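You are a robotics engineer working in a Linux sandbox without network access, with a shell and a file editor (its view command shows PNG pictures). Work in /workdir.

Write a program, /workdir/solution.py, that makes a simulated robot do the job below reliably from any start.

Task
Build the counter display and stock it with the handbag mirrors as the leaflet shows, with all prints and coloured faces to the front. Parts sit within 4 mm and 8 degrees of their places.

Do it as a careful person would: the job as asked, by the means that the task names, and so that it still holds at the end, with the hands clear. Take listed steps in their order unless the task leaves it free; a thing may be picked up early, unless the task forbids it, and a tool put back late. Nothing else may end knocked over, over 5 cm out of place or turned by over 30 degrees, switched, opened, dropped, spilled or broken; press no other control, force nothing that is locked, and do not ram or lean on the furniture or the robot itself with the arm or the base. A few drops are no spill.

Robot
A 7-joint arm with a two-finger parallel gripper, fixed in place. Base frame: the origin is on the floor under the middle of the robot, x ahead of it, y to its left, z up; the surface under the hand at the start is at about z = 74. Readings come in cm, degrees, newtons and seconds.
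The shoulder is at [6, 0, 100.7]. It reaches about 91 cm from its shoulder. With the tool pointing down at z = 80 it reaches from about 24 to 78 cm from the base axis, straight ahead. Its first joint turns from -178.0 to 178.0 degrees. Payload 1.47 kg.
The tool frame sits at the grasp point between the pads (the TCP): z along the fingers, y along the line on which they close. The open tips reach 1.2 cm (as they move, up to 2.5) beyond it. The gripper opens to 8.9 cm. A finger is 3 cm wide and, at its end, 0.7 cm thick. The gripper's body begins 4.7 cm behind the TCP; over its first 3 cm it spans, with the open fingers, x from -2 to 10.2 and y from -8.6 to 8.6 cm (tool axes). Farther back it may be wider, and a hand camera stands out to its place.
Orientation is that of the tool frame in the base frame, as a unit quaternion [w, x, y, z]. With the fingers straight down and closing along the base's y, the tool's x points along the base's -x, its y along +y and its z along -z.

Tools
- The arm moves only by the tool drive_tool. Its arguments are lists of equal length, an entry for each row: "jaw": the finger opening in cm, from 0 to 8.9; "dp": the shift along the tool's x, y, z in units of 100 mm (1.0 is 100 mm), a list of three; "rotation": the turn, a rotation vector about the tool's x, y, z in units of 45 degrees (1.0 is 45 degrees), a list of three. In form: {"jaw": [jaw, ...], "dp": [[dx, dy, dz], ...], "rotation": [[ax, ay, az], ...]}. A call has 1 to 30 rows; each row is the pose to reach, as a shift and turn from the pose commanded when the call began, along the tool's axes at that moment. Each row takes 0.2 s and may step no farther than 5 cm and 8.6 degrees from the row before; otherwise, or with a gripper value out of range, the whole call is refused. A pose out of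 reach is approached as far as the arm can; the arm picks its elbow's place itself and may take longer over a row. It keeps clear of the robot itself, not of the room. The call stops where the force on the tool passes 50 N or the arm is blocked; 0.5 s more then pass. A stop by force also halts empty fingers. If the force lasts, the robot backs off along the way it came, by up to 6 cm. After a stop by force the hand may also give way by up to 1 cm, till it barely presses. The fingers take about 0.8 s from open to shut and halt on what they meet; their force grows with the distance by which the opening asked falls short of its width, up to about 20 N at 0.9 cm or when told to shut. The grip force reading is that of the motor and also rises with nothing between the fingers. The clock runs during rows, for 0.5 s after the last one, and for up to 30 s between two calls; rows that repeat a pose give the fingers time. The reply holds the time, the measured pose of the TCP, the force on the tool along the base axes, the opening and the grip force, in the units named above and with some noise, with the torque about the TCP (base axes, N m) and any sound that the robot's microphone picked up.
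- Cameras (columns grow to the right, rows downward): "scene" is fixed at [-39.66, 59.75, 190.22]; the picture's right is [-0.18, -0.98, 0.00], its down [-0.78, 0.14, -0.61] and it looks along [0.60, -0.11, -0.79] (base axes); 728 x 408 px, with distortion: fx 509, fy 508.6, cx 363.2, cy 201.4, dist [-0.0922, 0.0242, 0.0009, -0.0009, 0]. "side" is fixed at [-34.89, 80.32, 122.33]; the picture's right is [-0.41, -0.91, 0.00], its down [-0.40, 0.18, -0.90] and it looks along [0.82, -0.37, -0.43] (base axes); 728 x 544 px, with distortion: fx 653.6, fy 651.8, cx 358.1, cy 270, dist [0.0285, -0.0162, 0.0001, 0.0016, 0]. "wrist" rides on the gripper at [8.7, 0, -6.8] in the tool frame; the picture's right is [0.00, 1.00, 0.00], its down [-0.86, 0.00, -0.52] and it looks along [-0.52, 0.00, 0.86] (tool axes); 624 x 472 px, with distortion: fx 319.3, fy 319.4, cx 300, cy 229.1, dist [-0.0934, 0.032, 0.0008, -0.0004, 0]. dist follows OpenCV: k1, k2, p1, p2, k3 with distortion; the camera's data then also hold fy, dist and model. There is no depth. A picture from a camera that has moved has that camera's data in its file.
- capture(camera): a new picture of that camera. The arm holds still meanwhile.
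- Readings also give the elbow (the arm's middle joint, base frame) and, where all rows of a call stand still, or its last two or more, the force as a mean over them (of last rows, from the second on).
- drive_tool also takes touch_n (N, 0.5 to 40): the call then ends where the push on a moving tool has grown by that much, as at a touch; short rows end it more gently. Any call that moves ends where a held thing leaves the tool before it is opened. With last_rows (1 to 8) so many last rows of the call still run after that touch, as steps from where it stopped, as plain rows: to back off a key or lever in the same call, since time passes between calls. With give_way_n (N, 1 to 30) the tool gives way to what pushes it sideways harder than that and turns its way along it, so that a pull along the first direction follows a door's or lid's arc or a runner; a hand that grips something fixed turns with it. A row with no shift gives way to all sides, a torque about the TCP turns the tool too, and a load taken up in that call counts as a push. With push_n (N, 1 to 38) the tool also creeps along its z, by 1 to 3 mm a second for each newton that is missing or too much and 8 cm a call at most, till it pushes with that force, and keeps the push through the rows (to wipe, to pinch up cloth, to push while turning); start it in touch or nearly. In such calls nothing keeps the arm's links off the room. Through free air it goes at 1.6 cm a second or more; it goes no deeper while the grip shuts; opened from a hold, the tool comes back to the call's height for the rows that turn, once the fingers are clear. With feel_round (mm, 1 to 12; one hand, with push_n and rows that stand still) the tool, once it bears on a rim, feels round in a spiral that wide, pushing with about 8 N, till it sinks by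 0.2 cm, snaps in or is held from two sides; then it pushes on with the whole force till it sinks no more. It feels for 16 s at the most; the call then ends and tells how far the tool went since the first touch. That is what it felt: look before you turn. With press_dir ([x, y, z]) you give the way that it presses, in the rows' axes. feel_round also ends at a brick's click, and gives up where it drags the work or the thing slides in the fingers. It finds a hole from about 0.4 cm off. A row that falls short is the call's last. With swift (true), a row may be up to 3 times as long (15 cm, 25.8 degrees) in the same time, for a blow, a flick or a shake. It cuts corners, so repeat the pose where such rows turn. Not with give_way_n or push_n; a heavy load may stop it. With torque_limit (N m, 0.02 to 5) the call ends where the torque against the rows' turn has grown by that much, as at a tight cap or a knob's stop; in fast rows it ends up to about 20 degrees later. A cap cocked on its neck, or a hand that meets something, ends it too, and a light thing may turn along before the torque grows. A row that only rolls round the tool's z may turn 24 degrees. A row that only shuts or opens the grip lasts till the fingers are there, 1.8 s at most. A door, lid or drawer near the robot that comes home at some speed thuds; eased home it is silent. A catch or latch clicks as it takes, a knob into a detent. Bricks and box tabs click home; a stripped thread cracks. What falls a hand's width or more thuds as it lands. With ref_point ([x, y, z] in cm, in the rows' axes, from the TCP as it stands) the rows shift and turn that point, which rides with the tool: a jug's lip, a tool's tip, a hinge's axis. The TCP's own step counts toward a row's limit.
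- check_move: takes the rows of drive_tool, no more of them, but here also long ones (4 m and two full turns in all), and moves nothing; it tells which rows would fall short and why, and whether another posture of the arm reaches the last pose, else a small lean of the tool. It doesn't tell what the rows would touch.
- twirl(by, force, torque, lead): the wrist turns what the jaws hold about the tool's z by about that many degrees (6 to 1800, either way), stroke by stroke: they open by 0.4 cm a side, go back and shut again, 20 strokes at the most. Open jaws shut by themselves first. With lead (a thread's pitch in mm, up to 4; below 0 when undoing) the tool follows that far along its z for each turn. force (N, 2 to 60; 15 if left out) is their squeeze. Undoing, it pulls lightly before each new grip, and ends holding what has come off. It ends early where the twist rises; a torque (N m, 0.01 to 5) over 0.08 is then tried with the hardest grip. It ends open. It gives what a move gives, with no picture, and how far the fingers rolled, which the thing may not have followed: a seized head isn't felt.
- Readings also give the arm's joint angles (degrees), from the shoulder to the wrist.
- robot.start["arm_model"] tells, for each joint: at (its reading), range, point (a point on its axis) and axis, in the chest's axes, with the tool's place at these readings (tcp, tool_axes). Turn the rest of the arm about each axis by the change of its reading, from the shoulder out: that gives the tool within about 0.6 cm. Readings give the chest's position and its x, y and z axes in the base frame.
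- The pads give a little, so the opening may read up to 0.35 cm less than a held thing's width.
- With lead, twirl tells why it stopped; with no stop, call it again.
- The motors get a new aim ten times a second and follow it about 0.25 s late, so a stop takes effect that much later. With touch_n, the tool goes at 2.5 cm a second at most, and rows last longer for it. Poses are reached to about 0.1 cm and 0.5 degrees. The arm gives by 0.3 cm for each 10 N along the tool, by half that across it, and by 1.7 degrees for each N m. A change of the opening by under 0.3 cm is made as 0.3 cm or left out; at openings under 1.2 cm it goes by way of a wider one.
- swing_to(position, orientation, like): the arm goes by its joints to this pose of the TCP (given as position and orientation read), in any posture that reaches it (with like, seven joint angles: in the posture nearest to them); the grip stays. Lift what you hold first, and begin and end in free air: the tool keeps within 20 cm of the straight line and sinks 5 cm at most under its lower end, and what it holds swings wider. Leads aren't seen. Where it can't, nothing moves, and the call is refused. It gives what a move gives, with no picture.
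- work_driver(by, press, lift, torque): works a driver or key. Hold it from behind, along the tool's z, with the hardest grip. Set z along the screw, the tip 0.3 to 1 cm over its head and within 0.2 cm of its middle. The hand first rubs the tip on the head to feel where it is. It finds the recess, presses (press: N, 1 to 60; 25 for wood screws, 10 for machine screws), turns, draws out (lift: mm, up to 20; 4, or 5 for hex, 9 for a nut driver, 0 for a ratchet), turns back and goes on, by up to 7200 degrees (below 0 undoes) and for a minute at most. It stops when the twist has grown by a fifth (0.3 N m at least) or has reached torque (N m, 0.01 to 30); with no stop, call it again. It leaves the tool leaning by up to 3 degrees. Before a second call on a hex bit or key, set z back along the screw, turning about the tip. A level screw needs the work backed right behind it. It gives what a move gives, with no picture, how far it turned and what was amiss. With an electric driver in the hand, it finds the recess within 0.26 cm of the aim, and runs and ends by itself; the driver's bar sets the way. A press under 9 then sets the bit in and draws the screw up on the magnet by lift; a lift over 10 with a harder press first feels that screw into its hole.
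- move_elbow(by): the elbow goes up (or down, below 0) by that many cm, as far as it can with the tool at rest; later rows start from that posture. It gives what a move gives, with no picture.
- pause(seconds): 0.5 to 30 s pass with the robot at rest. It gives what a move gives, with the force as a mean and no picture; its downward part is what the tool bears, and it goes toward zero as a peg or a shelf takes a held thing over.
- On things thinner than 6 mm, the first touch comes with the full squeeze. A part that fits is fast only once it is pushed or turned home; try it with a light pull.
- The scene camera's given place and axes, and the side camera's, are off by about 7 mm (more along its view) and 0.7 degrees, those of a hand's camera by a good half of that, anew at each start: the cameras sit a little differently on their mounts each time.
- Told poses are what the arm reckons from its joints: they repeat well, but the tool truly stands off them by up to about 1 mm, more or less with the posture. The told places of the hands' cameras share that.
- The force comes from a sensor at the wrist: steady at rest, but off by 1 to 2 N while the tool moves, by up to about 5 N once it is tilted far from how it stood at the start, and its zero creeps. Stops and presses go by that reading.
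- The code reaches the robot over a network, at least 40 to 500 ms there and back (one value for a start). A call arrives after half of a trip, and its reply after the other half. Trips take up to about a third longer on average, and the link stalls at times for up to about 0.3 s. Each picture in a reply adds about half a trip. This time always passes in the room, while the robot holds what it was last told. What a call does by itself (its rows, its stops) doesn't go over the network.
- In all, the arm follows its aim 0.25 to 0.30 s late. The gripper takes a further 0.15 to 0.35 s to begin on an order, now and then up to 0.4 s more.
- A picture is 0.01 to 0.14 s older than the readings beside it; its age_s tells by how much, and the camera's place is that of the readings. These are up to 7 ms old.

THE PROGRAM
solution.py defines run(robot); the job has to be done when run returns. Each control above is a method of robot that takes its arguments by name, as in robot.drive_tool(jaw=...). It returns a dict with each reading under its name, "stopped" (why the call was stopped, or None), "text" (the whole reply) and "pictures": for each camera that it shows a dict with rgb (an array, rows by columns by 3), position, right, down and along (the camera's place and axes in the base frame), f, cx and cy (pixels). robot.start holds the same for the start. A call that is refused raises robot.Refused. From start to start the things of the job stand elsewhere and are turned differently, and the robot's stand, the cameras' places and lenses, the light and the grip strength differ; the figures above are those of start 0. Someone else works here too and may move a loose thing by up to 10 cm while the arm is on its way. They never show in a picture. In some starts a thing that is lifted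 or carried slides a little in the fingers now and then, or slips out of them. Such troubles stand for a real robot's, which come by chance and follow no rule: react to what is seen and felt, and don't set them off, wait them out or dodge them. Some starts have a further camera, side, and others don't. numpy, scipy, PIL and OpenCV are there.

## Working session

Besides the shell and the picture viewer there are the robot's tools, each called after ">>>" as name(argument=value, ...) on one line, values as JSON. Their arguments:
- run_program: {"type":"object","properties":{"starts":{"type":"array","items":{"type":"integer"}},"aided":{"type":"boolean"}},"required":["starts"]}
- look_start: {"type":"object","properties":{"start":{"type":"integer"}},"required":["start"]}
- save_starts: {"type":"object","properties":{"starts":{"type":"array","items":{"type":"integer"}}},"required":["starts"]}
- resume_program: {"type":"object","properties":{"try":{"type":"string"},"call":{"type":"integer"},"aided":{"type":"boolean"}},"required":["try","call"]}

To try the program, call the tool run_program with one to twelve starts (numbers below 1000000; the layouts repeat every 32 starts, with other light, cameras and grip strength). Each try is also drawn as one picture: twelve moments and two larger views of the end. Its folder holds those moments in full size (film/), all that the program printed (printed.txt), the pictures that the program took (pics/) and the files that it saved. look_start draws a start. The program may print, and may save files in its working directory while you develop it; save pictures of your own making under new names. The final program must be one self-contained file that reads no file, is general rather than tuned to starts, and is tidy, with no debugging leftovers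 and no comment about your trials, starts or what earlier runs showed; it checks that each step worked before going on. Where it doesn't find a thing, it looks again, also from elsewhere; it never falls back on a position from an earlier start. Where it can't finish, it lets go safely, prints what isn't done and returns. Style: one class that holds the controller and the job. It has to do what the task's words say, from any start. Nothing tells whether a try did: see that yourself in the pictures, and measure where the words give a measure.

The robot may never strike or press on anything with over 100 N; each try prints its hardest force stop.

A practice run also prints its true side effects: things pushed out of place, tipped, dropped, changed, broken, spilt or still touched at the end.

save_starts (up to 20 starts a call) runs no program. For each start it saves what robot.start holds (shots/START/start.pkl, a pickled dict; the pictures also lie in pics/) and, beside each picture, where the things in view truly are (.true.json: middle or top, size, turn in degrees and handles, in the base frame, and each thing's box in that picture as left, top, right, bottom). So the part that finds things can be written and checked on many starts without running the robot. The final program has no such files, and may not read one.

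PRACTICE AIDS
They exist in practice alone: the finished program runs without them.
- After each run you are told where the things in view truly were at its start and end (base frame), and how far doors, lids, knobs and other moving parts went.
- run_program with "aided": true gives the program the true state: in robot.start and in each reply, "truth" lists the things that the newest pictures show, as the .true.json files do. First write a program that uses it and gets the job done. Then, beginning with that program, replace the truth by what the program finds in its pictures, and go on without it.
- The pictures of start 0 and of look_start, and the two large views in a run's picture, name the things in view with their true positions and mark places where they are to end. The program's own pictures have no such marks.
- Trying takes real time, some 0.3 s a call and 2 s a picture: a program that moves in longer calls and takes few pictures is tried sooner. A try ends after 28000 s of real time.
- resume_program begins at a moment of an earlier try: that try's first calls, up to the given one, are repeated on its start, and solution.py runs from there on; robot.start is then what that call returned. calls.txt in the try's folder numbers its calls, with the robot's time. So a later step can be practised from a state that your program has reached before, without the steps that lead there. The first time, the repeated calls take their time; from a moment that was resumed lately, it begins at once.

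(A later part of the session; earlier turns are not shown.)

```bash
cd /workdir; sed -n 1,620p dev/core.py
```

```text
"""Build the counter display and stock it with the handbag mirrors.

Lengths are in cm and poses are 4 x 4 matrices. Every thing has a model: sampled edges that
are fitted to the pictures, and boxes for occlusion and collision tests. A model's z is up and
its front (print, coloured face, low step) looks along its -y.
"""
from collections import Counter
from functools import lru_cache
from itertools import product
from types import SimpleNamespace

import cv2
import numpy as np
from scipy.spatial import cKDTree
from scipy.spatial.transform import Rotation

DEG = np.pi / 180


# ---------------------------------------------------------------- poses and boxes

def twist(d):
    """Pose from a shift and a rotation vector."""
    pose = np.eye(4)
    pose[:3, :3] = cv2.Rodrigues(np.array(d[3:], float))[0]
    pose[:3, 3] = d[:3]
    return pose


def untwist(pose):
    return np.r_[pose[:3, 3], Rotation.from_matrix(pose[:3, :3]).as_rotvec()]


def frame(x=0.0, y=0.0, z=0.0, yaw=0.0):
    return twist([x, y, z, 0, 0, yaw * DEG])


def turn(axis, degrees):
    return twist(np.r_[0, 0, 0, np.eye(3)["xyz".index(axis)] * degrees * DEG])


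def inv(pose):
    return np.linalg.inv(pose)


def apply(pose, points):
    return np.asarray(points, float) @ pose[:3, :3].T + pose[:3, 3]


def unit(v):
    return v / np.maximum(np.linalg.norm(v, axis=-1, keepdims=True), 1e-9)


def heading(v):
    return np.arctan2(v[1], v[0]) / DEG


def apart(a, b):
    """Distance (cm) and angle (degrees) between two poses."""
    d = untwist(inv(a) @ b)
    return np.linalg.norm(d[:3]), np.linalg.norm(d[3:]) / DEG


def between(a, b, shares):
    d = untwist(inv(a) @ b)
    return [a @ twist(d * s) for s in shares]


def box(x0, x1, y0, y1, z0, z1):
    """A box, as the map from the cube with corners at +-1."""
    lo, hi = np.array([x0, y0, z0], float), np.array([x1, y1, z1], float)
    return frame(*(lo + hi) / 2) @ np.diag(np.r_[np.abs(hi - lo) / 2, 1])


def beam(a, b, radius):
    """A box round the stretch from a to b."""
    z = unit(b - a)
    x = unit(np.cross(z, [0.01, 0.02, 1.0]))
    pose = np.eye(4)
    pose[:3] = np.c_[x * radius, np.cross(z, x) * radius, (b - a) / 2 + z * radius * 0.7, (a + b) / 2]
    return pose


def gap_between(first, second, far=6.0):
    """Smallest gap between two sets of boxes (separating axes); below 0 where they overlap."""
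    if not len(first) or not len(second):
        return far
    span_a, span_b = (np.abs(s[:, :3, :3]).sum(2) for s in (first, second))
    rough = np.abs(first[:, None, :3, 3] - second[None, :, :3, 3]) - span_a[:, None] - span_b[None]
    i, j = np.nonzero(rough.max(2) < far)
    if not len(i):
        return far
    a, b = (s[:, :3, :3].transpose(0, 2, 1) for s in (first[i], second[j]))
    axes = unit(np.concatenate([a, b, np.cross(a[:, :, None], b[:, None]).reshape(-1, 9, 3)], 1))
    gaps = np.abs(axes @ (first[i, :3, 3] - second[j, :3, 3])[:, :, None])[..., 0]
    gaps -= np.abs(axes @ np.concatenate([a, b], 1).transpose(0, 2, 1)).sum(2)
    gaps[np.linalg.norm(axes, axis=2) < 0.5] = -np.inf
    return min(far, gaps.max(1).min())


def grown(boxes, by):
    boxes = np.array(boxes).reshape(-1, 4, 4)
    half = np.linalg.norm(boxes[:, :3, :3], axis=1, keepdims=True)
    boxes[:, :3, :3] *= np.maximum(half + by, 0.01) / half
    return boxes


def within(points, boxes):
    """Which points lie in one of the boxes."""
    into = np.linalg.inv(boxes)
    return (np.abs(into[:, :3, :3] @ points.T + into[:, :3, 3:]) < 1).all(1).any(0)


def corners(boxes):
    return (boxes @ np.array(list(product((-1, 1), (-1, 1), (-1, 1), [1]))).T).transpose(0, 2, 1)[..., :3]


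def hidden(points, eye, boxes):
    """Which points lie behind one of the boxes, as seen from the eye."""
    if not len(boxes) or not len(points):
        return np.zeros(len(points), bool)
    into = np.linalg.inv(boxes)
    start = (into[:, :3, :3] @ eye + into[:, :3, 3])[:, :, None]
    way = into[:, :3, :3] @ (points - eye).T
    way[np.abs(way) < 1e-9] = 1e-9
    near, far = (-1 - start) / way, (1 - start) / way
    enter, leave = np.minimum(near, far).max(1), np.maximum(near, far).min(1)
    return ((enter < leave) & (enter < 1) & (leave > 0)).any(0)


# ---------------------------------------------------------------- models
# An edge sample is a row of point, tangent and radius; the radius is 0 on a sharp edge and,
# on a round bar, the signed distance from its axis to the outline.

def line(a, b, pitch=0.5, radius=0.0):
    a, b = np.array(a, float), np.array(b, float)
    n = max(1, int(np.linalg.norm(b - a) / pitch))
    shares = (np.arange(n)[:, None] + 0.75) / (n + 0.5)
    return np.c_[a + (b - a) * shares, np.tile(unit(b - a), (n, 1)), np.full(n, radius)]


def chain(points, pitch=0.5, radius=0.0):
    return np.vstack([line(a, b, pitch, radius) for a, b in zip(points[:-1], points[1:])])


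def bar(points, radius, pitch=0.5):
    return np.vstack([chain(points, pitch, radius), chain(points, pitch, -radius)])


def rim(x, y, z, length, width, pitch=0.5):
    signs = [(-1, -1), (1, -1), (1, 1), (-1, 1), (-1, -1)]
    return chain([(x + i * length / 2, y + j * width / 2, z) for i, j in signs], pitch)


def ring(x, y, z, radius, n=16):
    a = np.arange(n) * 2 * np.pi / n
    return np.c_[x + radius * np.cos(a), y + radius * np.sin(a), np.full(n, z), -np.sin(a), np.cos(a), 0 * a, 0 * a]


def slab(length, width, z0, z1, pitch=0.7):
    uprights = [line((i * length / 2, j * width / 2, z0), (i * length / 2, j * width / 2, z1), pitch)
                for i, j in product((-1, 1), repeat=2)]
    return np.vstack([rim(0, 0, z1, length, width, pitch), rim(0, 0, z0, length, width, 2 * pitch)] + uprights)


def moved(pose, edges):
    return np.c_[apply(pose, edges[:, :3]), edges[:, 3:6] @ pose[:3, :3].T, edges[:, 6]]


def model(edges, boxes, solid=None):
    """boxes lie within the thing and hide what is behind; solid encloses it."""
    hull = corners(np.array(solid or boxes)).reshape(-1, 3)
    return SimpleNamespace(edges=np.vstack(edges), boxes=np.array(boxes), solid=np.array(solid or boxes),
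                           hull=hull, middle=(hull.min(0) + hull.max(0)) / 2)


def levers(shape):
    """How far the thing reaches from each of the axes through its middle."""
    half = (shape.hull - shape.middle).max(0)
    return np.maximum(2, np.sqrt(half @ half - half ** 2))


def plate(length, width, height, marks):
    return model([slab(length, width, 0, height)] + marks, [box(-length / 2, length / 2, -width / 2, width / 2, 0, height)])


def side_model():
    outline = [(-6.3, 0), (-6.3, 1.9), (-2.1, 1.9), (-2.1, 4.9), (2.1, 4.9), (2.1, 7.9), (6.3, 7.9), (6.3, 0),
               (3, 0), (3, -1.05), (-3, -1.05), (-3, 0), (-6.3, 0)]
    edges = [chain([(x, y, z) for y, z in outline], 0.35) for x in (-0.4, 0.4)]
    edges += [line((-0.4, y, z), (0.4, y, z), 0.19) for y, z in outline[:-1]]
    boxes = [box(-0.4, 0.4, -3, 3, -1.2, 0.5)]
    for y, z in LEDGES:
        boxes += [box(-0.4, 0.4, y - 2.1, 6.3, 0, z), box(-0.4, 0.4, y - 0.5, y + 0.5, z - 0.5, z + 0.85)]
        edges += [rim(0, y, z + 0.82, 0.8, 1.0, 0.25)]
        edges += [line((-0.4, y + d, z), (0.4, y + d, z), 0.19) for d in (-0.5, 0.5)]
    return model(edges, boxes)


def post_model():
    edges = [bar([(0, 0, 0.2), (0, 0, 16.2)], 0.7), bar([(0, 0, 16.5), (0, 0, 19.0)], 0.32, 0.3),
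             ring(0, 0, 0.15, 0.7, 24), ring(0, 0, 16.28, 0.69, 72)]
    return model(edges, [box(-0.5, 0.5, -0.5, 0.5, 0, 16.25), box(-0.22, 0.22, -0.22, 0.22, 16, 19.3)],
                 [box(-0.68, 0.68, -0.68, 0.68, 0, 16.3), box(-0.32, 0.32, -0.32, 0.32, 16, 19.3)])


def header_model():
    edges = [line((-7.7, y, z), (7.7, y, z)) for y in (-0.25, 0.25) for z in (0, 5.5)]
    for x in (-8.5, 8.5):
        edges += [bar([(x, 0, 0.1), (x, 0, 5.4)], 0.7), ring(x, 0, 5.47, 0.69), ring(x, 0, 0.05, 0.69)]
    board = [box(-8, 8, -0.25, 0.25, 0, 5.5)]
    return model(edges, *(board + [box(x - r, x + r, -r, r, 0, 5.5) for x in (-8.5, 8.5)] for r in (0.5, 0.7)))


def mirror_model(half_face):
    """half_face is the right half of the coloured face; a gold rim runs round it."""
    face, arch = (half + [(-x, z) for x, z in half[-2::-1]] for half in (
        half_face, [(1.6, 3.3), (1.58, 4.32), (1.46, 4.91), (1.15, 5.42), (0.64, 5.78), (0, 5.9)]))
    edges = [chain([(x, -0.5, z) for x, z in face], 0.25), bar([(x, 0.25, z) for x, z in arch], 0.125, 0.25),
             chain([(1.054 * x, 0.425, 1.07 * z - 0.07) for x, z in face], 0.25),
             chain([(1.06 * x, -0.34, 1.055 * z - 0.05) for x, z in face], 0.4)]
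    boxes = [box(-x, x, -0.47, 0.41, 0.3, z) for x, z in half_face if x > 0.5 and z > 1] + [box(-2.85, 2.85, -0.49, -0.45, 0, 3.3)]
    return model(edges, boxes, [box(-2.9, 2.9, -0.5, 0.5, 0, 3.35), box(-1.7, 1.7, 0.1, 0.4, 3.35, 6.1)])


def card_model(width, blank, ink):
    """A card that leans back, with the (x, z) of spots that are white and of spots that are printed."""
    lean, half = turn("x", -29), width / 2
    outline = [(-half, 0, 0), (half, 0, 0), (half, 0, 29.7), (-half, 0, 29.7), (-half, 0, 0)]
    card = model([moved(lean, chain(outline, 1.0))], [lean @ box(-half, half, 0, 0.6, 0, 29.7)],
                 [lean @ box(-half, half, 0, 12, 0, 29.7)])
    card.probes = [apply(lean, [(x, 0, z) for x, z in [*spots, *product((-edge, edge), (2, 5, 8, 11, 14))]])
                   for spots, edge in ((blank, half - 0.5), (ink, half + 1.3))]
    return card


LEDGES = [(-4.2, 1.9), (0.0, 4.9), (4.2, 7.9)]
DECK = 2.1
MODELS = {
    "base": plate(27, 20, DECK, [rim(x, 0, DECK, 0.96, 6.16, 0.3) for x in (-11.2, 11.2)]
                  + [rim(0, -8.2, DECK, 8.16, 0.54, 0.4)] + [ring(x, 8, DECK, 0.78, 20) for x in (-8.5, 8.5)]),
    "step": plate(25, 3.6, 1.8, [rim(x, 0, 1.8, 6.02, 1.18, 0.35) for x in (-6.7, 0, 6.7)]
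                  + [rim(x, 0, 1.8, 0.96, 1.16, 0.3) for x in (-11.2, 11.2)]),
    "parts rack": plate(20, 14, 2.4, []),
    "mirror rack": plate(24, 12.5, 1.6, [rim(x, y, 1.6, 6.2, 1.3) for x in (-7.5, 0, 7.5) for y in (-4.2, 0, 4.2)]),
    "sign rack": plate(21.5, 9, 1.8, [rim(0, 2.2, 1.8, 18.8, 1.6)]),
    "ticket": model([slab(8, 0.37, 0, 3.2, 0.15)], [box(-4, 4, -0.185, 0.185, 0, 3.2)]),
    "side": side_model(),
    "post": post_model(),
    "header": header_model(),
    "yellow": mirror_model([(0, 0.13), (2.55, 0.14), (2.73, 0.35), (2.62, 2.95), (2.45, 3.15), (0, 3.16)]),
    "blue": mirror_model([(0, 0.2), (1.0, 0.24), (2.0, 0.45), (2.5, 0.85), (2.73, 1.42), (2.62, 1.95), (2.3, 2.5),
                          (1.8, 2.88), (1.1, 3.08), (0, 3.18)]),
    "pink": mirror_model([(0, 0.13), (1.5, 0.15), (2.3, 0.27), (2.6, 0.6), (2.72, 1.35), (2.6, 2.0), (2.4, 2.55),
                          (2.0, 2.95), (1.3, 3.1), (0, 3.15)]),
    "leaflet": card_model(42, product(range(-18, 19, 4), (1.3, 11, 15)), product((-16, -8, 0, 8, 16), (4, 5, 6.5))),
    "plan": card_model(20.4, product((-9, -3.2, 3.2, 9), (7.5, 15.7)), product((-6.3, 0, 6.3), (2.1, 4.4, 10.3, 12.6))),
}

# What the racks hold at first; the mirrors' colours and the side that they face are read later.
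CONTENTS = {
    "parts rack": [("side", frame(7, 0, 2.6)), ("side", frame(2, 0, 2.6)),
                   ("post", frame(-3.5, -1, 0.6)), ("post", frame(-6.7, 3.8, 0.6))],
    "sign rack": [("ticket", frame(0, -2.5, 0.9))],
    "mirror rack": [("pink", frame(x, y, 0.6)) for x in (-7.5, 0, 7.5) for y in (-4.2, 0, 4.2)],
}
HEADER_SLOT = frame(0, 2.2, 0.5)
MIRRORS = ("yellow", "blue", "pink")
# Mean log red / green and log blue / green of the fronts, and of the blank and mirror backs:
# first as they stand in their racks, then as they lie in the open.
TINTS = {"ticket": [(1.65, -0.5)], "header": [(0.8, 0.2)], "blank": [(0.07, -0.12)],
         "yellow": [(0.63, -1.8), (0.25, -1.55)], "blue": [(-0.04, 0.07), (-0.8, 0.4)], "pink": [(0.76, -0.31), (0.35, 0.1)],
         "mirror": [(0.87, -1.28), (0.5, -0.85), (0.2, -0.45)]}
# Spots on the printed or coloured front.
FRONTS = {kind: np.array(list(product(np.linspace(-x, x, 9), [-y], np.linspace(*heights, 4)))) for kind, x, y, heights in (
    ("ticket", 3.2, 0.19, (1.4, 2.7)), ("header", 6.5, 0.25, (2, 4.8)), *((kind, 1.6, 0.5, (1.5, 2.6)) for kind in MIRRORS))}
NOWHERE = frame(z=-100)


def resting(kind, turns):
    """The poses, after each of the turns, in which a thing rests on the ground with its middle over the origin."""
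    shape = MODELS[kind]
    return [frame(*-apply(pose, shape.middle)[:2], -apply(pose, shape.hull)[:, 2].min()) @ pose
            for pose in [np.eye(4)] + [turn(*t) for t in turns]]


FLAT = [("x", 90), ("x", -90)]
RESTS = {kind: resting(kind, turns) for kind, turns in {
    "side": [("y", 90), ("y", -90)], "step": FLAT + [("x", 180), ("y", 90)], "post": FLAT[:1], "base": [],
    **{kind: FLAT for kind in FRONTS}, **{rack: [] for rack in CONTENTS}}.items()}

# Ranges of log brightness, log red / green and log blue / green, all taken against the counter.
COLOURS = {
    "purple": [(-3, 0.2), (0.35, 1.5), (0.25, 1.3)], "dark": [(-5, -0.75), (-0.2, 0.25), (-0.2, 0.25)],
    "wood": [(-1.4, 0.9), (0.25, 0.7), (-1.1, -0.35)], "brass": [(-2.5, 0.2), (0.4, 1.3), (-3.5, -1.1)],
    "white": [(0.15, 3), (-0.2, 0.25), (-0.35, 0.25)],
}
# The colours by which each thing is looked for, and which of its boxes have them.
WHOLE = slice(None)
LOOKS = {"base": {"purple": WHOLE}, "step": {"dark": WHOLE}, "side": {"white": WHOLE}, "post": {"brass": WHOLE},
         "header": {"white": slice(1), "brass": slice(1, 3)}, "ticket": {"white": WHOLE},
         **{rack: {"wood": WHOLE} for rack in CONTENTS}}


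def log_colour(linear):
    red, green, blue = np.moveaxis(np.log(linear + 0.004), -1, 0)
    return np.stack([(red + green + blue) / 3, red - green, blue - green], -1)


def likeness(colours, name):
    """How well the colours, taken against the counter, match the named one: 0 to 1."""
    low, high = np.array(COLOURS[name], np.float32).T
    return np.clip((np.minimum(colours - low, high - colours) / (0.3, 0.1, 0.14)).min(-1) + 0.5, 0, 1)


# ---------------------------------------------------------------- the hand and its grips

# The hand camera's place on the tool.
MOUNT = frame(8.66, 0, -6.85) @ turn("y", -31.16) @ turn("z", 90)


def finger_reach(gap):
    """How far the finger tips stand beyond the TCP."""
    return np.sqrt(5.5 ** 2 - (gap / 2 - 0.9) ** 2) - 3.0


@lru_cache(maxsize=200)
def hand_boxes(gap):
    """The gripper in the tool frame; the first eight boxes are the fingers and their links."""
    tip, pad = finger_reach(gap), gap / 2
    boxes = []
    for width, out, z0, z1 in ((1.52, 0.75, -0.6, 0), (1.52, 1.28, -4.0, -0.6), (1.75, 2.1, -5.2, -3.9), (1.75, 3.3, -6.2, -5.2)):
        boxes += [box(-width, width, s * pad, s * (pad + out), tip + z0, tip + z1) for s in (-1, 1)]
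    links = 5.1 + 0.4 * gap
    boxes += [box(-1.75, 1.75, s * pad, s * links, -8.5, tip - 6.2) for s in (-1, 1)]
    return np.array(boxes + [
        box(-2.1, 2.1, -5.3, 5.3, -7.7, -4.7), box(-3.2, 3.2, -5.0, 5.0, -11, -7.7), box(-3.9, 3.9, -4.7, 4.7, -25, -11),
        box(-5.6, -3.3, -1.8, 1.8, -12.4, -8.2), box(7.2, 10.9, -2.2, 2.2, -9.9, -5.9), box(3.3, 9, -1.2, 1.2, -13.5, -8.5)])


def downward(azimuth, tilt=0.0):
    """Tool orientation: the camera looks towards azimuth, and the fingers lean that way by tilt."""
    return turn("z", azimuth) @ turn("y", 180 - tilt)


def grips(point, azimuths, width, opening, bite, cost=0.0, axes=np.eye(4), shift=0.0, tilts=range(-130, 131, 10)):
    """Ways to pinch a thing at the point, which lies bite behind the tips and shift off the middle of the pads."""
    pinch = frame(x=shift, z=finger_reach(width) - bite)
    return [SimpleNamespace(tool=frame(*point) @ axes @ downward(azimuth, tilt) @ inv(pinch), pinch=pinch,
                            width=width, opening=opening, cost=cost)
            for azimuth in azimuths for tilt in tilts]


def low_grips(point, azimuths, width, opening, height, cost, axes=np.eye(4)):
    """Ways to pinch a point that is only height above the ground: square with the tips, or aslant with a corner."""
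    margin, square = 0.68 * height, range(-180, 180, 90)
    aslant = [a + b for a in square for b in (20, 35, 45, 55, 70)]
    return grips(point, azimuths, width, opening, 0.9 * height, cost, axes, 0, square) + [
        g for s in (-1, 1) for g in grips(point, azimuths, width, opening, margin, cost, axes, s * (1.52 - margin), aslant)]


def clear_of(kind, *groups):
    """The grips in which nothing but the pads touches the part."""
    return [g for group in groups for g in group
            if all(gap_between(g.tool @ hand_boxes(gap), MODELS[kind].solid) > 0.05 for gap in (g.width + 0.4, g.opening))]


ACROSS_X, ACROSS_Y, ACROSS_Z = (90, -90), (0, 180), turn("x", 90)
MIRROR_GRIPS = clear_of(
    "pink", *(grips((0, 0.25, 4.7), [azimuth], 3.4, 4.8, bite, cost + extra) for azimuth, extra in ((90, 0), (-90, 2))
              for bite, cost in ((1.2, 0), (0.95, 0.3), (0.6, 2))),
    *(low_grips((0, 0.25, z), ACROSS_X, 3.4, 4.6, height, cost) for z in (4.1, 4.6) for height, cost in ((0.75, 3), (0.25, 5))),
    low_grips((0, 0, 1.6), ACROSS_X, 5.7, 7.0, 0.5, 4), grips((0, 0, 2.2), ACROSS_Y, 1.0, 2.4, 1.0, 3))
GRIPS = {
    "side": clear_of(
        "side", *(grips((0, y, z), ACROSS_X, 0.8, 2.4, bite, cost) for y, z, bite, cost in (
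            (3.7, 6.2, 1.5, 0), (0.8, 3.5, 1.5, 0.3), (-1.4, 3.0, 1.3, 0.4), (-3.6, 1.6, 0.6, 0.8))),
        grips((0, 4.2, 6.9), ACROSS_Y, 4.2, 5.4, 0.8, 0.6), low_grips((0, 4.2, 6.9), ACROSS_Y, 4.2, 5.4, 0.4, 3)),
    "step": clear_of(
        "step", *(grips((x, 0, 1.0), ACROSS_Y, 3.6, opening, 0.65, 0.04 * x * x + 0.5 * (5.2 - opening))
                  for x in (0, 2.5, -2.5, 5, -5) for opening in (5.2, 4.3)),
        *(low_grips((x, 0, 0.9), ACROSS_Y, 3.6, 5.2, 0.9, 3) for x in (-3, 3)),
        *(low_grips((x, 0, 0.9), ACROSS_Y, 1.8, 3.4, 1.6, 3, ACROSS_Z) for x in (-3, 3))),
    "post": clear_of("post", grips((0, 0, 14.4), range(0, 360, 30), 1.4, 3.2, 1.6),
                     *(low_grips((0, 0, z), ACROSS_X, 1.4, 3.2, 0.7, 3) for z in (10, 13))),
    "ticket": clear_of("ticket", grips((0, 0, 2.4), ACROSS_Y, 0.4, 1.5, 0.75),
                       *(low_grips((0, 0, z), ACROSS_X, 8.0, 8.9, 0.2, 4) for z in (1.6, 2.8))),
    "header": clear_of("header", *(grips((x, 0, 4.2), ACROSS_Y, 0.5, 2.6, 1.3, 0.1 * x * x) for x in (0, 3, -3)),
                       low_grips((0, 0, 2.75), ACROSS_Y, 5.5, 7.0, 0.7, 3, ACROSS_Z)),
    **{kind: MIRROR_GRIPS for kind in MIRRORS},
}

# ---------------------------------------------------------------- the job

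# How deep each part goes into its seat, and the turns about z that leave it as it was.
DEPTH = {"side": 1.1, "step": 1.0, "post": 1.4, "ticket": 1.0, "header": 3.5, "yellow": 1.2, "blue": 1.2, "pink": 1.2}
SYMMETRY = {"step": (0, 180), "post": range(0, 360, 30)}
# The leaflet's rows from the top, left to right as seen from the front.
ROWS = {"top": ("pink", "yellow", "blue"), "middle": ("blue", "pink", "yellow"), "bottom": ("yellow", "blue", "pink")}
# Middle and radius of the stretch of counter that is searched.
WORKPLACE = np.array([35.0, 8.0]), 78
STANDOFF = 7.0
# Where a seat is felt for, in cm along the pads and across them.
SEARCH = 0.11 * np.array([(0, 0), (1, 0), (-1, 0), (0, 1), (0, -1), (1, 1), (-1, -1), (1, -1), (-1, 1),
                          (2.2, 0), (-2.2, 0), (0, 2), (0, -2), (3.4, 0), (-3.4, 0)])


class Trouble(Exception):
    """A step did not work."""


class DisplayBuilder:
    """The controller and the job."""

    def __init__(self, robot):
        self.robot = robot
        self.random = np.random.default_rng(0)
        self.hand = SimpleNamespace(kind="hand", on=None, rel=np.eye(4), lost=False)
        self.things, self.seats = [], []
        self.base = self.grip = self.hold = self.area = None
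        self.setbacks = Counter()
        self.table = 74.0
        self.counter = np.zeros(3)
        self.mount_error = np.eye(4)
        self.take_reply(robot.start)
        self.aim, self.jaw = self.tool, min(self.gap, 8.9)
        arm, chest = robot.start["arm_model"], np.eye(4)
        chest[:3] = np.c_[np.array(robot.start["chest axes"]).T, robot.start["chest position"]]
        self.arm = SimpleNamespace(
            at=np.array(arm["at"]) * DEG, range=np.array(arm["range"]) * DEG, points=apply(chest, arm["point"]),
            axes=unit(np.array(arm["axis"]) @ chest[:3, :3].T),
            tool=chest @ np.r_[np.c_[np.array(arm["tool_axes"]).T, arm["tcp"]], [[0, 0, 0, 1]]])
        self.shoulder = self.arm.points[1]

    # ------------------------------------------------------------ the things

    def add(self, kind, rel, on=None):
        """A thing rides on another, on the hand or on the counter (None); loose ones lie where they came to rest."""
        thing = SimpleNamespace(kind=kind, model=MODELS[kind], rel=rel, on=on, placed=False, loose=False, lost=False,
                                last=rel, hints=[], searches=0, least_share=0.5 if kind == "step" else 0.35)
        self.things.append(thing)
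        return thing

    def pose(self, thing):
        return np.eye(4) if thing is None else self.pose(thing.on) @ thing.rel

    def middle(self, thing):
        return apply(self.pose(thing), thing.model.middle)

    def put(self, thing, pose, on):
        thing.on, thing.rel = on, inv(self.pose(on)) @ pose

    @property
    def held(self):
        return next(iter(self.riders(self.hand)), None)

    def known(self):
        return [t for t in self.things if not self.root(t).lost]

    def riders(self, thing):
        return [t for t in self.things if t.on is thing]

    def of_kind(self, *kinds):
        return [t for t in self.things if t.kind in kinds]

    def family(self, thing):
        return [thing] + [t for rider in self.riders(thing) for t in self.family(rider)]

    def root(self, thing):
        return thing if thing.on is None else self.root(thing.on)

    def obstacles(self, but=()):
        boxes = [self.pose(t) @ t.model.solid for t in self.things
                 if t.on is not self.hand and not any(t is b for b in but)]
        return np.concatenate(boxes + [[box(-150, 150, -150, 150, 0, self.table)]])

    # ------------------------------------------------------------ kinematics

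    def forward(self, joints):
        """Tool pose, and a point and the direction of each joint axis."""
        pose, points, axes = np.eye(4), [], []
        for point, axis, angle in zip(self.arm.points, self.arm.axes, joints - self.arm.at):
            points.append(apply(pose, point))
            axes.append(pose[:3, :3] @ axis)
            step = twist([0, 0, 0, *(axis * angle)])
            step[:3, 3] = point - step[:3, :3] @ point
            pose = pose @ step
        return pose @ self.arm.tool, np.array(points), np.array(axes)

    def inverse(self, goal, seed):
        """Joints near the seed that reach the goal with the elbow up and off the stops, or None."""
        low, high = self.arm.range.T + [[10 * DEG], [-10 * DEG]]
        low[1], low[3] = -60 * DEG, 25 * DEG
        joints = np.clip(seed, low, high)
        for count in range(40):
            pose, points, axes = self.forward(joints)
            error = np.r_[goal[:3, 3] - pose[:3, 3], 30 * cv2.Rodrigues(goal[:3, :3] @ pose[:3, :3].T)[0].ravel()]
            jacobian = np.r_[np.cross(axes, pose[:3, 3] - points).T, 30 * axes.T]
            free = np.ones(7)
            for _ in range(2):
                step = free * (jacobian.T @ np.linalg.solve(jacobian * free @ jacobian.T + np.eye(6), error))
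                free *= ~((joints <= low) & (step < 0) | (joints >= high) & (step > 0))
            if count < 25 and free.all():
                spare = np.linalg.svd(jacobian)[2][-1]
                step -= spare * (spare @ (joints * [0, 0, 0.7, 0, 0.2, 0, 0]))
            step = np.clip(joints + step * min(1, 0.4 / max(np.abs(step).max(), 1e-9)), low, high) - joints
            if np.abs(step).max() < 0.002:
                break
            joints = joints + step
        return joints if np.linalg.norm(error) < 0.15 else None

    def strain(self, joints):
        """How awkward a posture is: a swung elbow, a stretched arm, joints near their stops."""
        near = np.clip(0.45 - np.minimum(joints - self.arm.range[:, 0], self.arm.range[:, 1] - joints), 0, None)
        swung = 0.3 * (joints[2] ** 2 + joints[4] ** 2) + 2 * (np.sin(joints[1]) * np.sin(joints[2])) ** 2
        return swung + 6 * near @ near + 6 * max(0, 0.8 - joints[3]) ** 2

    def posture(self, goal):
        """The least awkward joints that reach the goal, or None."""
        flange = apply(goal, [0, 0, -24.7]) - self.shoulder
        if np.linalg.norm(flange) > 72.5:
            return None
        azimuth = heading(flange)
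        roll = (azimuth - heading(goal[:3, 1]) + 90) % 360 - 180
        seeds = [(0, roll)] if abs(roll) < 140 else [(60, 165), (-60, -165), (-60, 165), (60, -165), (0, roll)]
        found = [self.inverse(goal, np.array([azimuth - 0.7 * swivel, 15, swivel, 110, 0, 60, wrist]) * DEG)
                 for swivel, wrist in seeds]
        return min((q for q in found if q is not None), key=self.strain, default=None)

    # ------------------------------------------------------------ moving

    def take_reply(self, reply):
        w, x, y, z = reply["orientation"]
        self.hand.rel = twist(np.r_[reply["position"], Rotation.from_quat([x, y, z, w]).as_rotvec()])
        self.joints = np.array(reply["joint angles"]) * DEG
        self.gap = reply["finger_gap"]
        self.force = np.array(reply.get("mean force", reply["ft_force"]))
        self.stopped = reply["stopped"]
        return reply

    @property
    def tool(self):
        return self.hand.rel

    def follow(self, poses, **options):
        """Drive through the poses; False if the arm was stopped on the way."""
        for first in range(0, len(poses), 30):
            path = [self.aim, *poses[first:first + 30]]
            rows = np.array([untwist(inv(self.aim) @ p) for p in path[1:]])
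            self.take_reply(self.robot.drive_tool(
                jaw=[self.jaw] * len(rows), dp=(rows[:, :3] / 10).tolist(),
                rotation=(rows[:, 3:] / (45 * DEG)).tolist(), **options))
            self.aim = path[-1]
            if self.stopped:
                way = [p for a, b in zip(path, path[1:]) for p in between(a, b, np.linspace(0, 1, 20))]
                self.aim = min(way, key=lambda p: np.linalg.norm((p - self.tool)[:3]))
            if np.any(np.array(apart(self.aim, self.tool)) > (0.6, 2.5)):
                self.aim = self.tool
            self.check_grip()
            if self.stopped:
                return False
        return True

    def check_grip(self):
        if self.held and ("left the tool" in (self.stopped or "") or self.gap < 0.6 * self.grip.width):
            self.aim = self.tool
            self.lose(self.held, "slipped out of the fingers")

    def glide(self, goal, pace=3.0, **options):
        """Move straight to the goal, by at most pace cm a row, and come to rest there."""
        distance, angle = apart(self.aim, goal)
        n = int(max(distance / pace, angle / 6.0)) + 1
        shares = np.arange(1, n + 1) / n
        if n > 1 and pace > 1:
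            shares = np.cumsum(np.r_[0.5, np.ones(n - 1), 0.5]) / n
        return self.follow(between(self.aim, goal, [*shares, 1]), **options)

    def set_jaw(self, opening):
        self.jaw = float(opening)
        self.follow([self.aim])

    def clearance(self, poses, obstacles, gap=None, load=None):
        """Smallest gap between the obstacles and the hand, with its load, at these poses."""
        body = hand_boxes(self.gap if gap is None else gap)
        if load is None:
            load = [t.rel @ t.model.solid for t in self.riders(self.hand)]
        body = np.concatenate([body, *load])
        return gap_between((np.array(poses)[:, None] @ body).reshape(-1, 4, 4), obstacles)

    def link_clearance(self, postures, obstacles):
        boxes = []
        for joints in postures:
            points = self.forward(joints)[1]
            boxes += [beam(points[3], points[4], 6.5), beam(points[4], points[6], 5.0)]
        return gap_between(np.array(boxes), obstacles)

    def raised(self, pose, joints, height):
        """The pose lifted to a height, and drawn in as far as the arm's reach needs."""
        if pose[2, 3] >= height:
            return pose, joints
        inward = unit((self.shoulder - pose[:3, 3]) * [1, 1, 0])
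        for draw in range(0, 28, 3):
            lifted = frame(*inward * draw + [0, 0, height - pose[2, 3]]) @ pose
            found = self.inverse(lifted, joints)
            if found is not None and found[3] > min(joints[3] - 0.05, 0.5):
                return lifted, found
        return None, None

    def rise(self):
        """Lift the hand off whatever it is close to."""
        if self.clearance([self.tool], self.obstacles()) < 4:
            pose = self.raised(self.aim, self.joints, self.aim[2, 3] + 6)[0]
            if pose is not None:
                self.glide(pose, 1.0)

    def route(self, goal, end):
        """Lift-off pose and joints, and those over the goal, of the lowest clear swing; or None."""
        obstacles, best = self.obstacles(), (0.0, None)
        ends = [min(1.5, self.clearance([p], obstacles) - 0.3) for p in (self.tool, goal)]
        for height in np.arange(min(self.tool[2, 3], goal[2, 3]), self.table + 56, 4.0):
```

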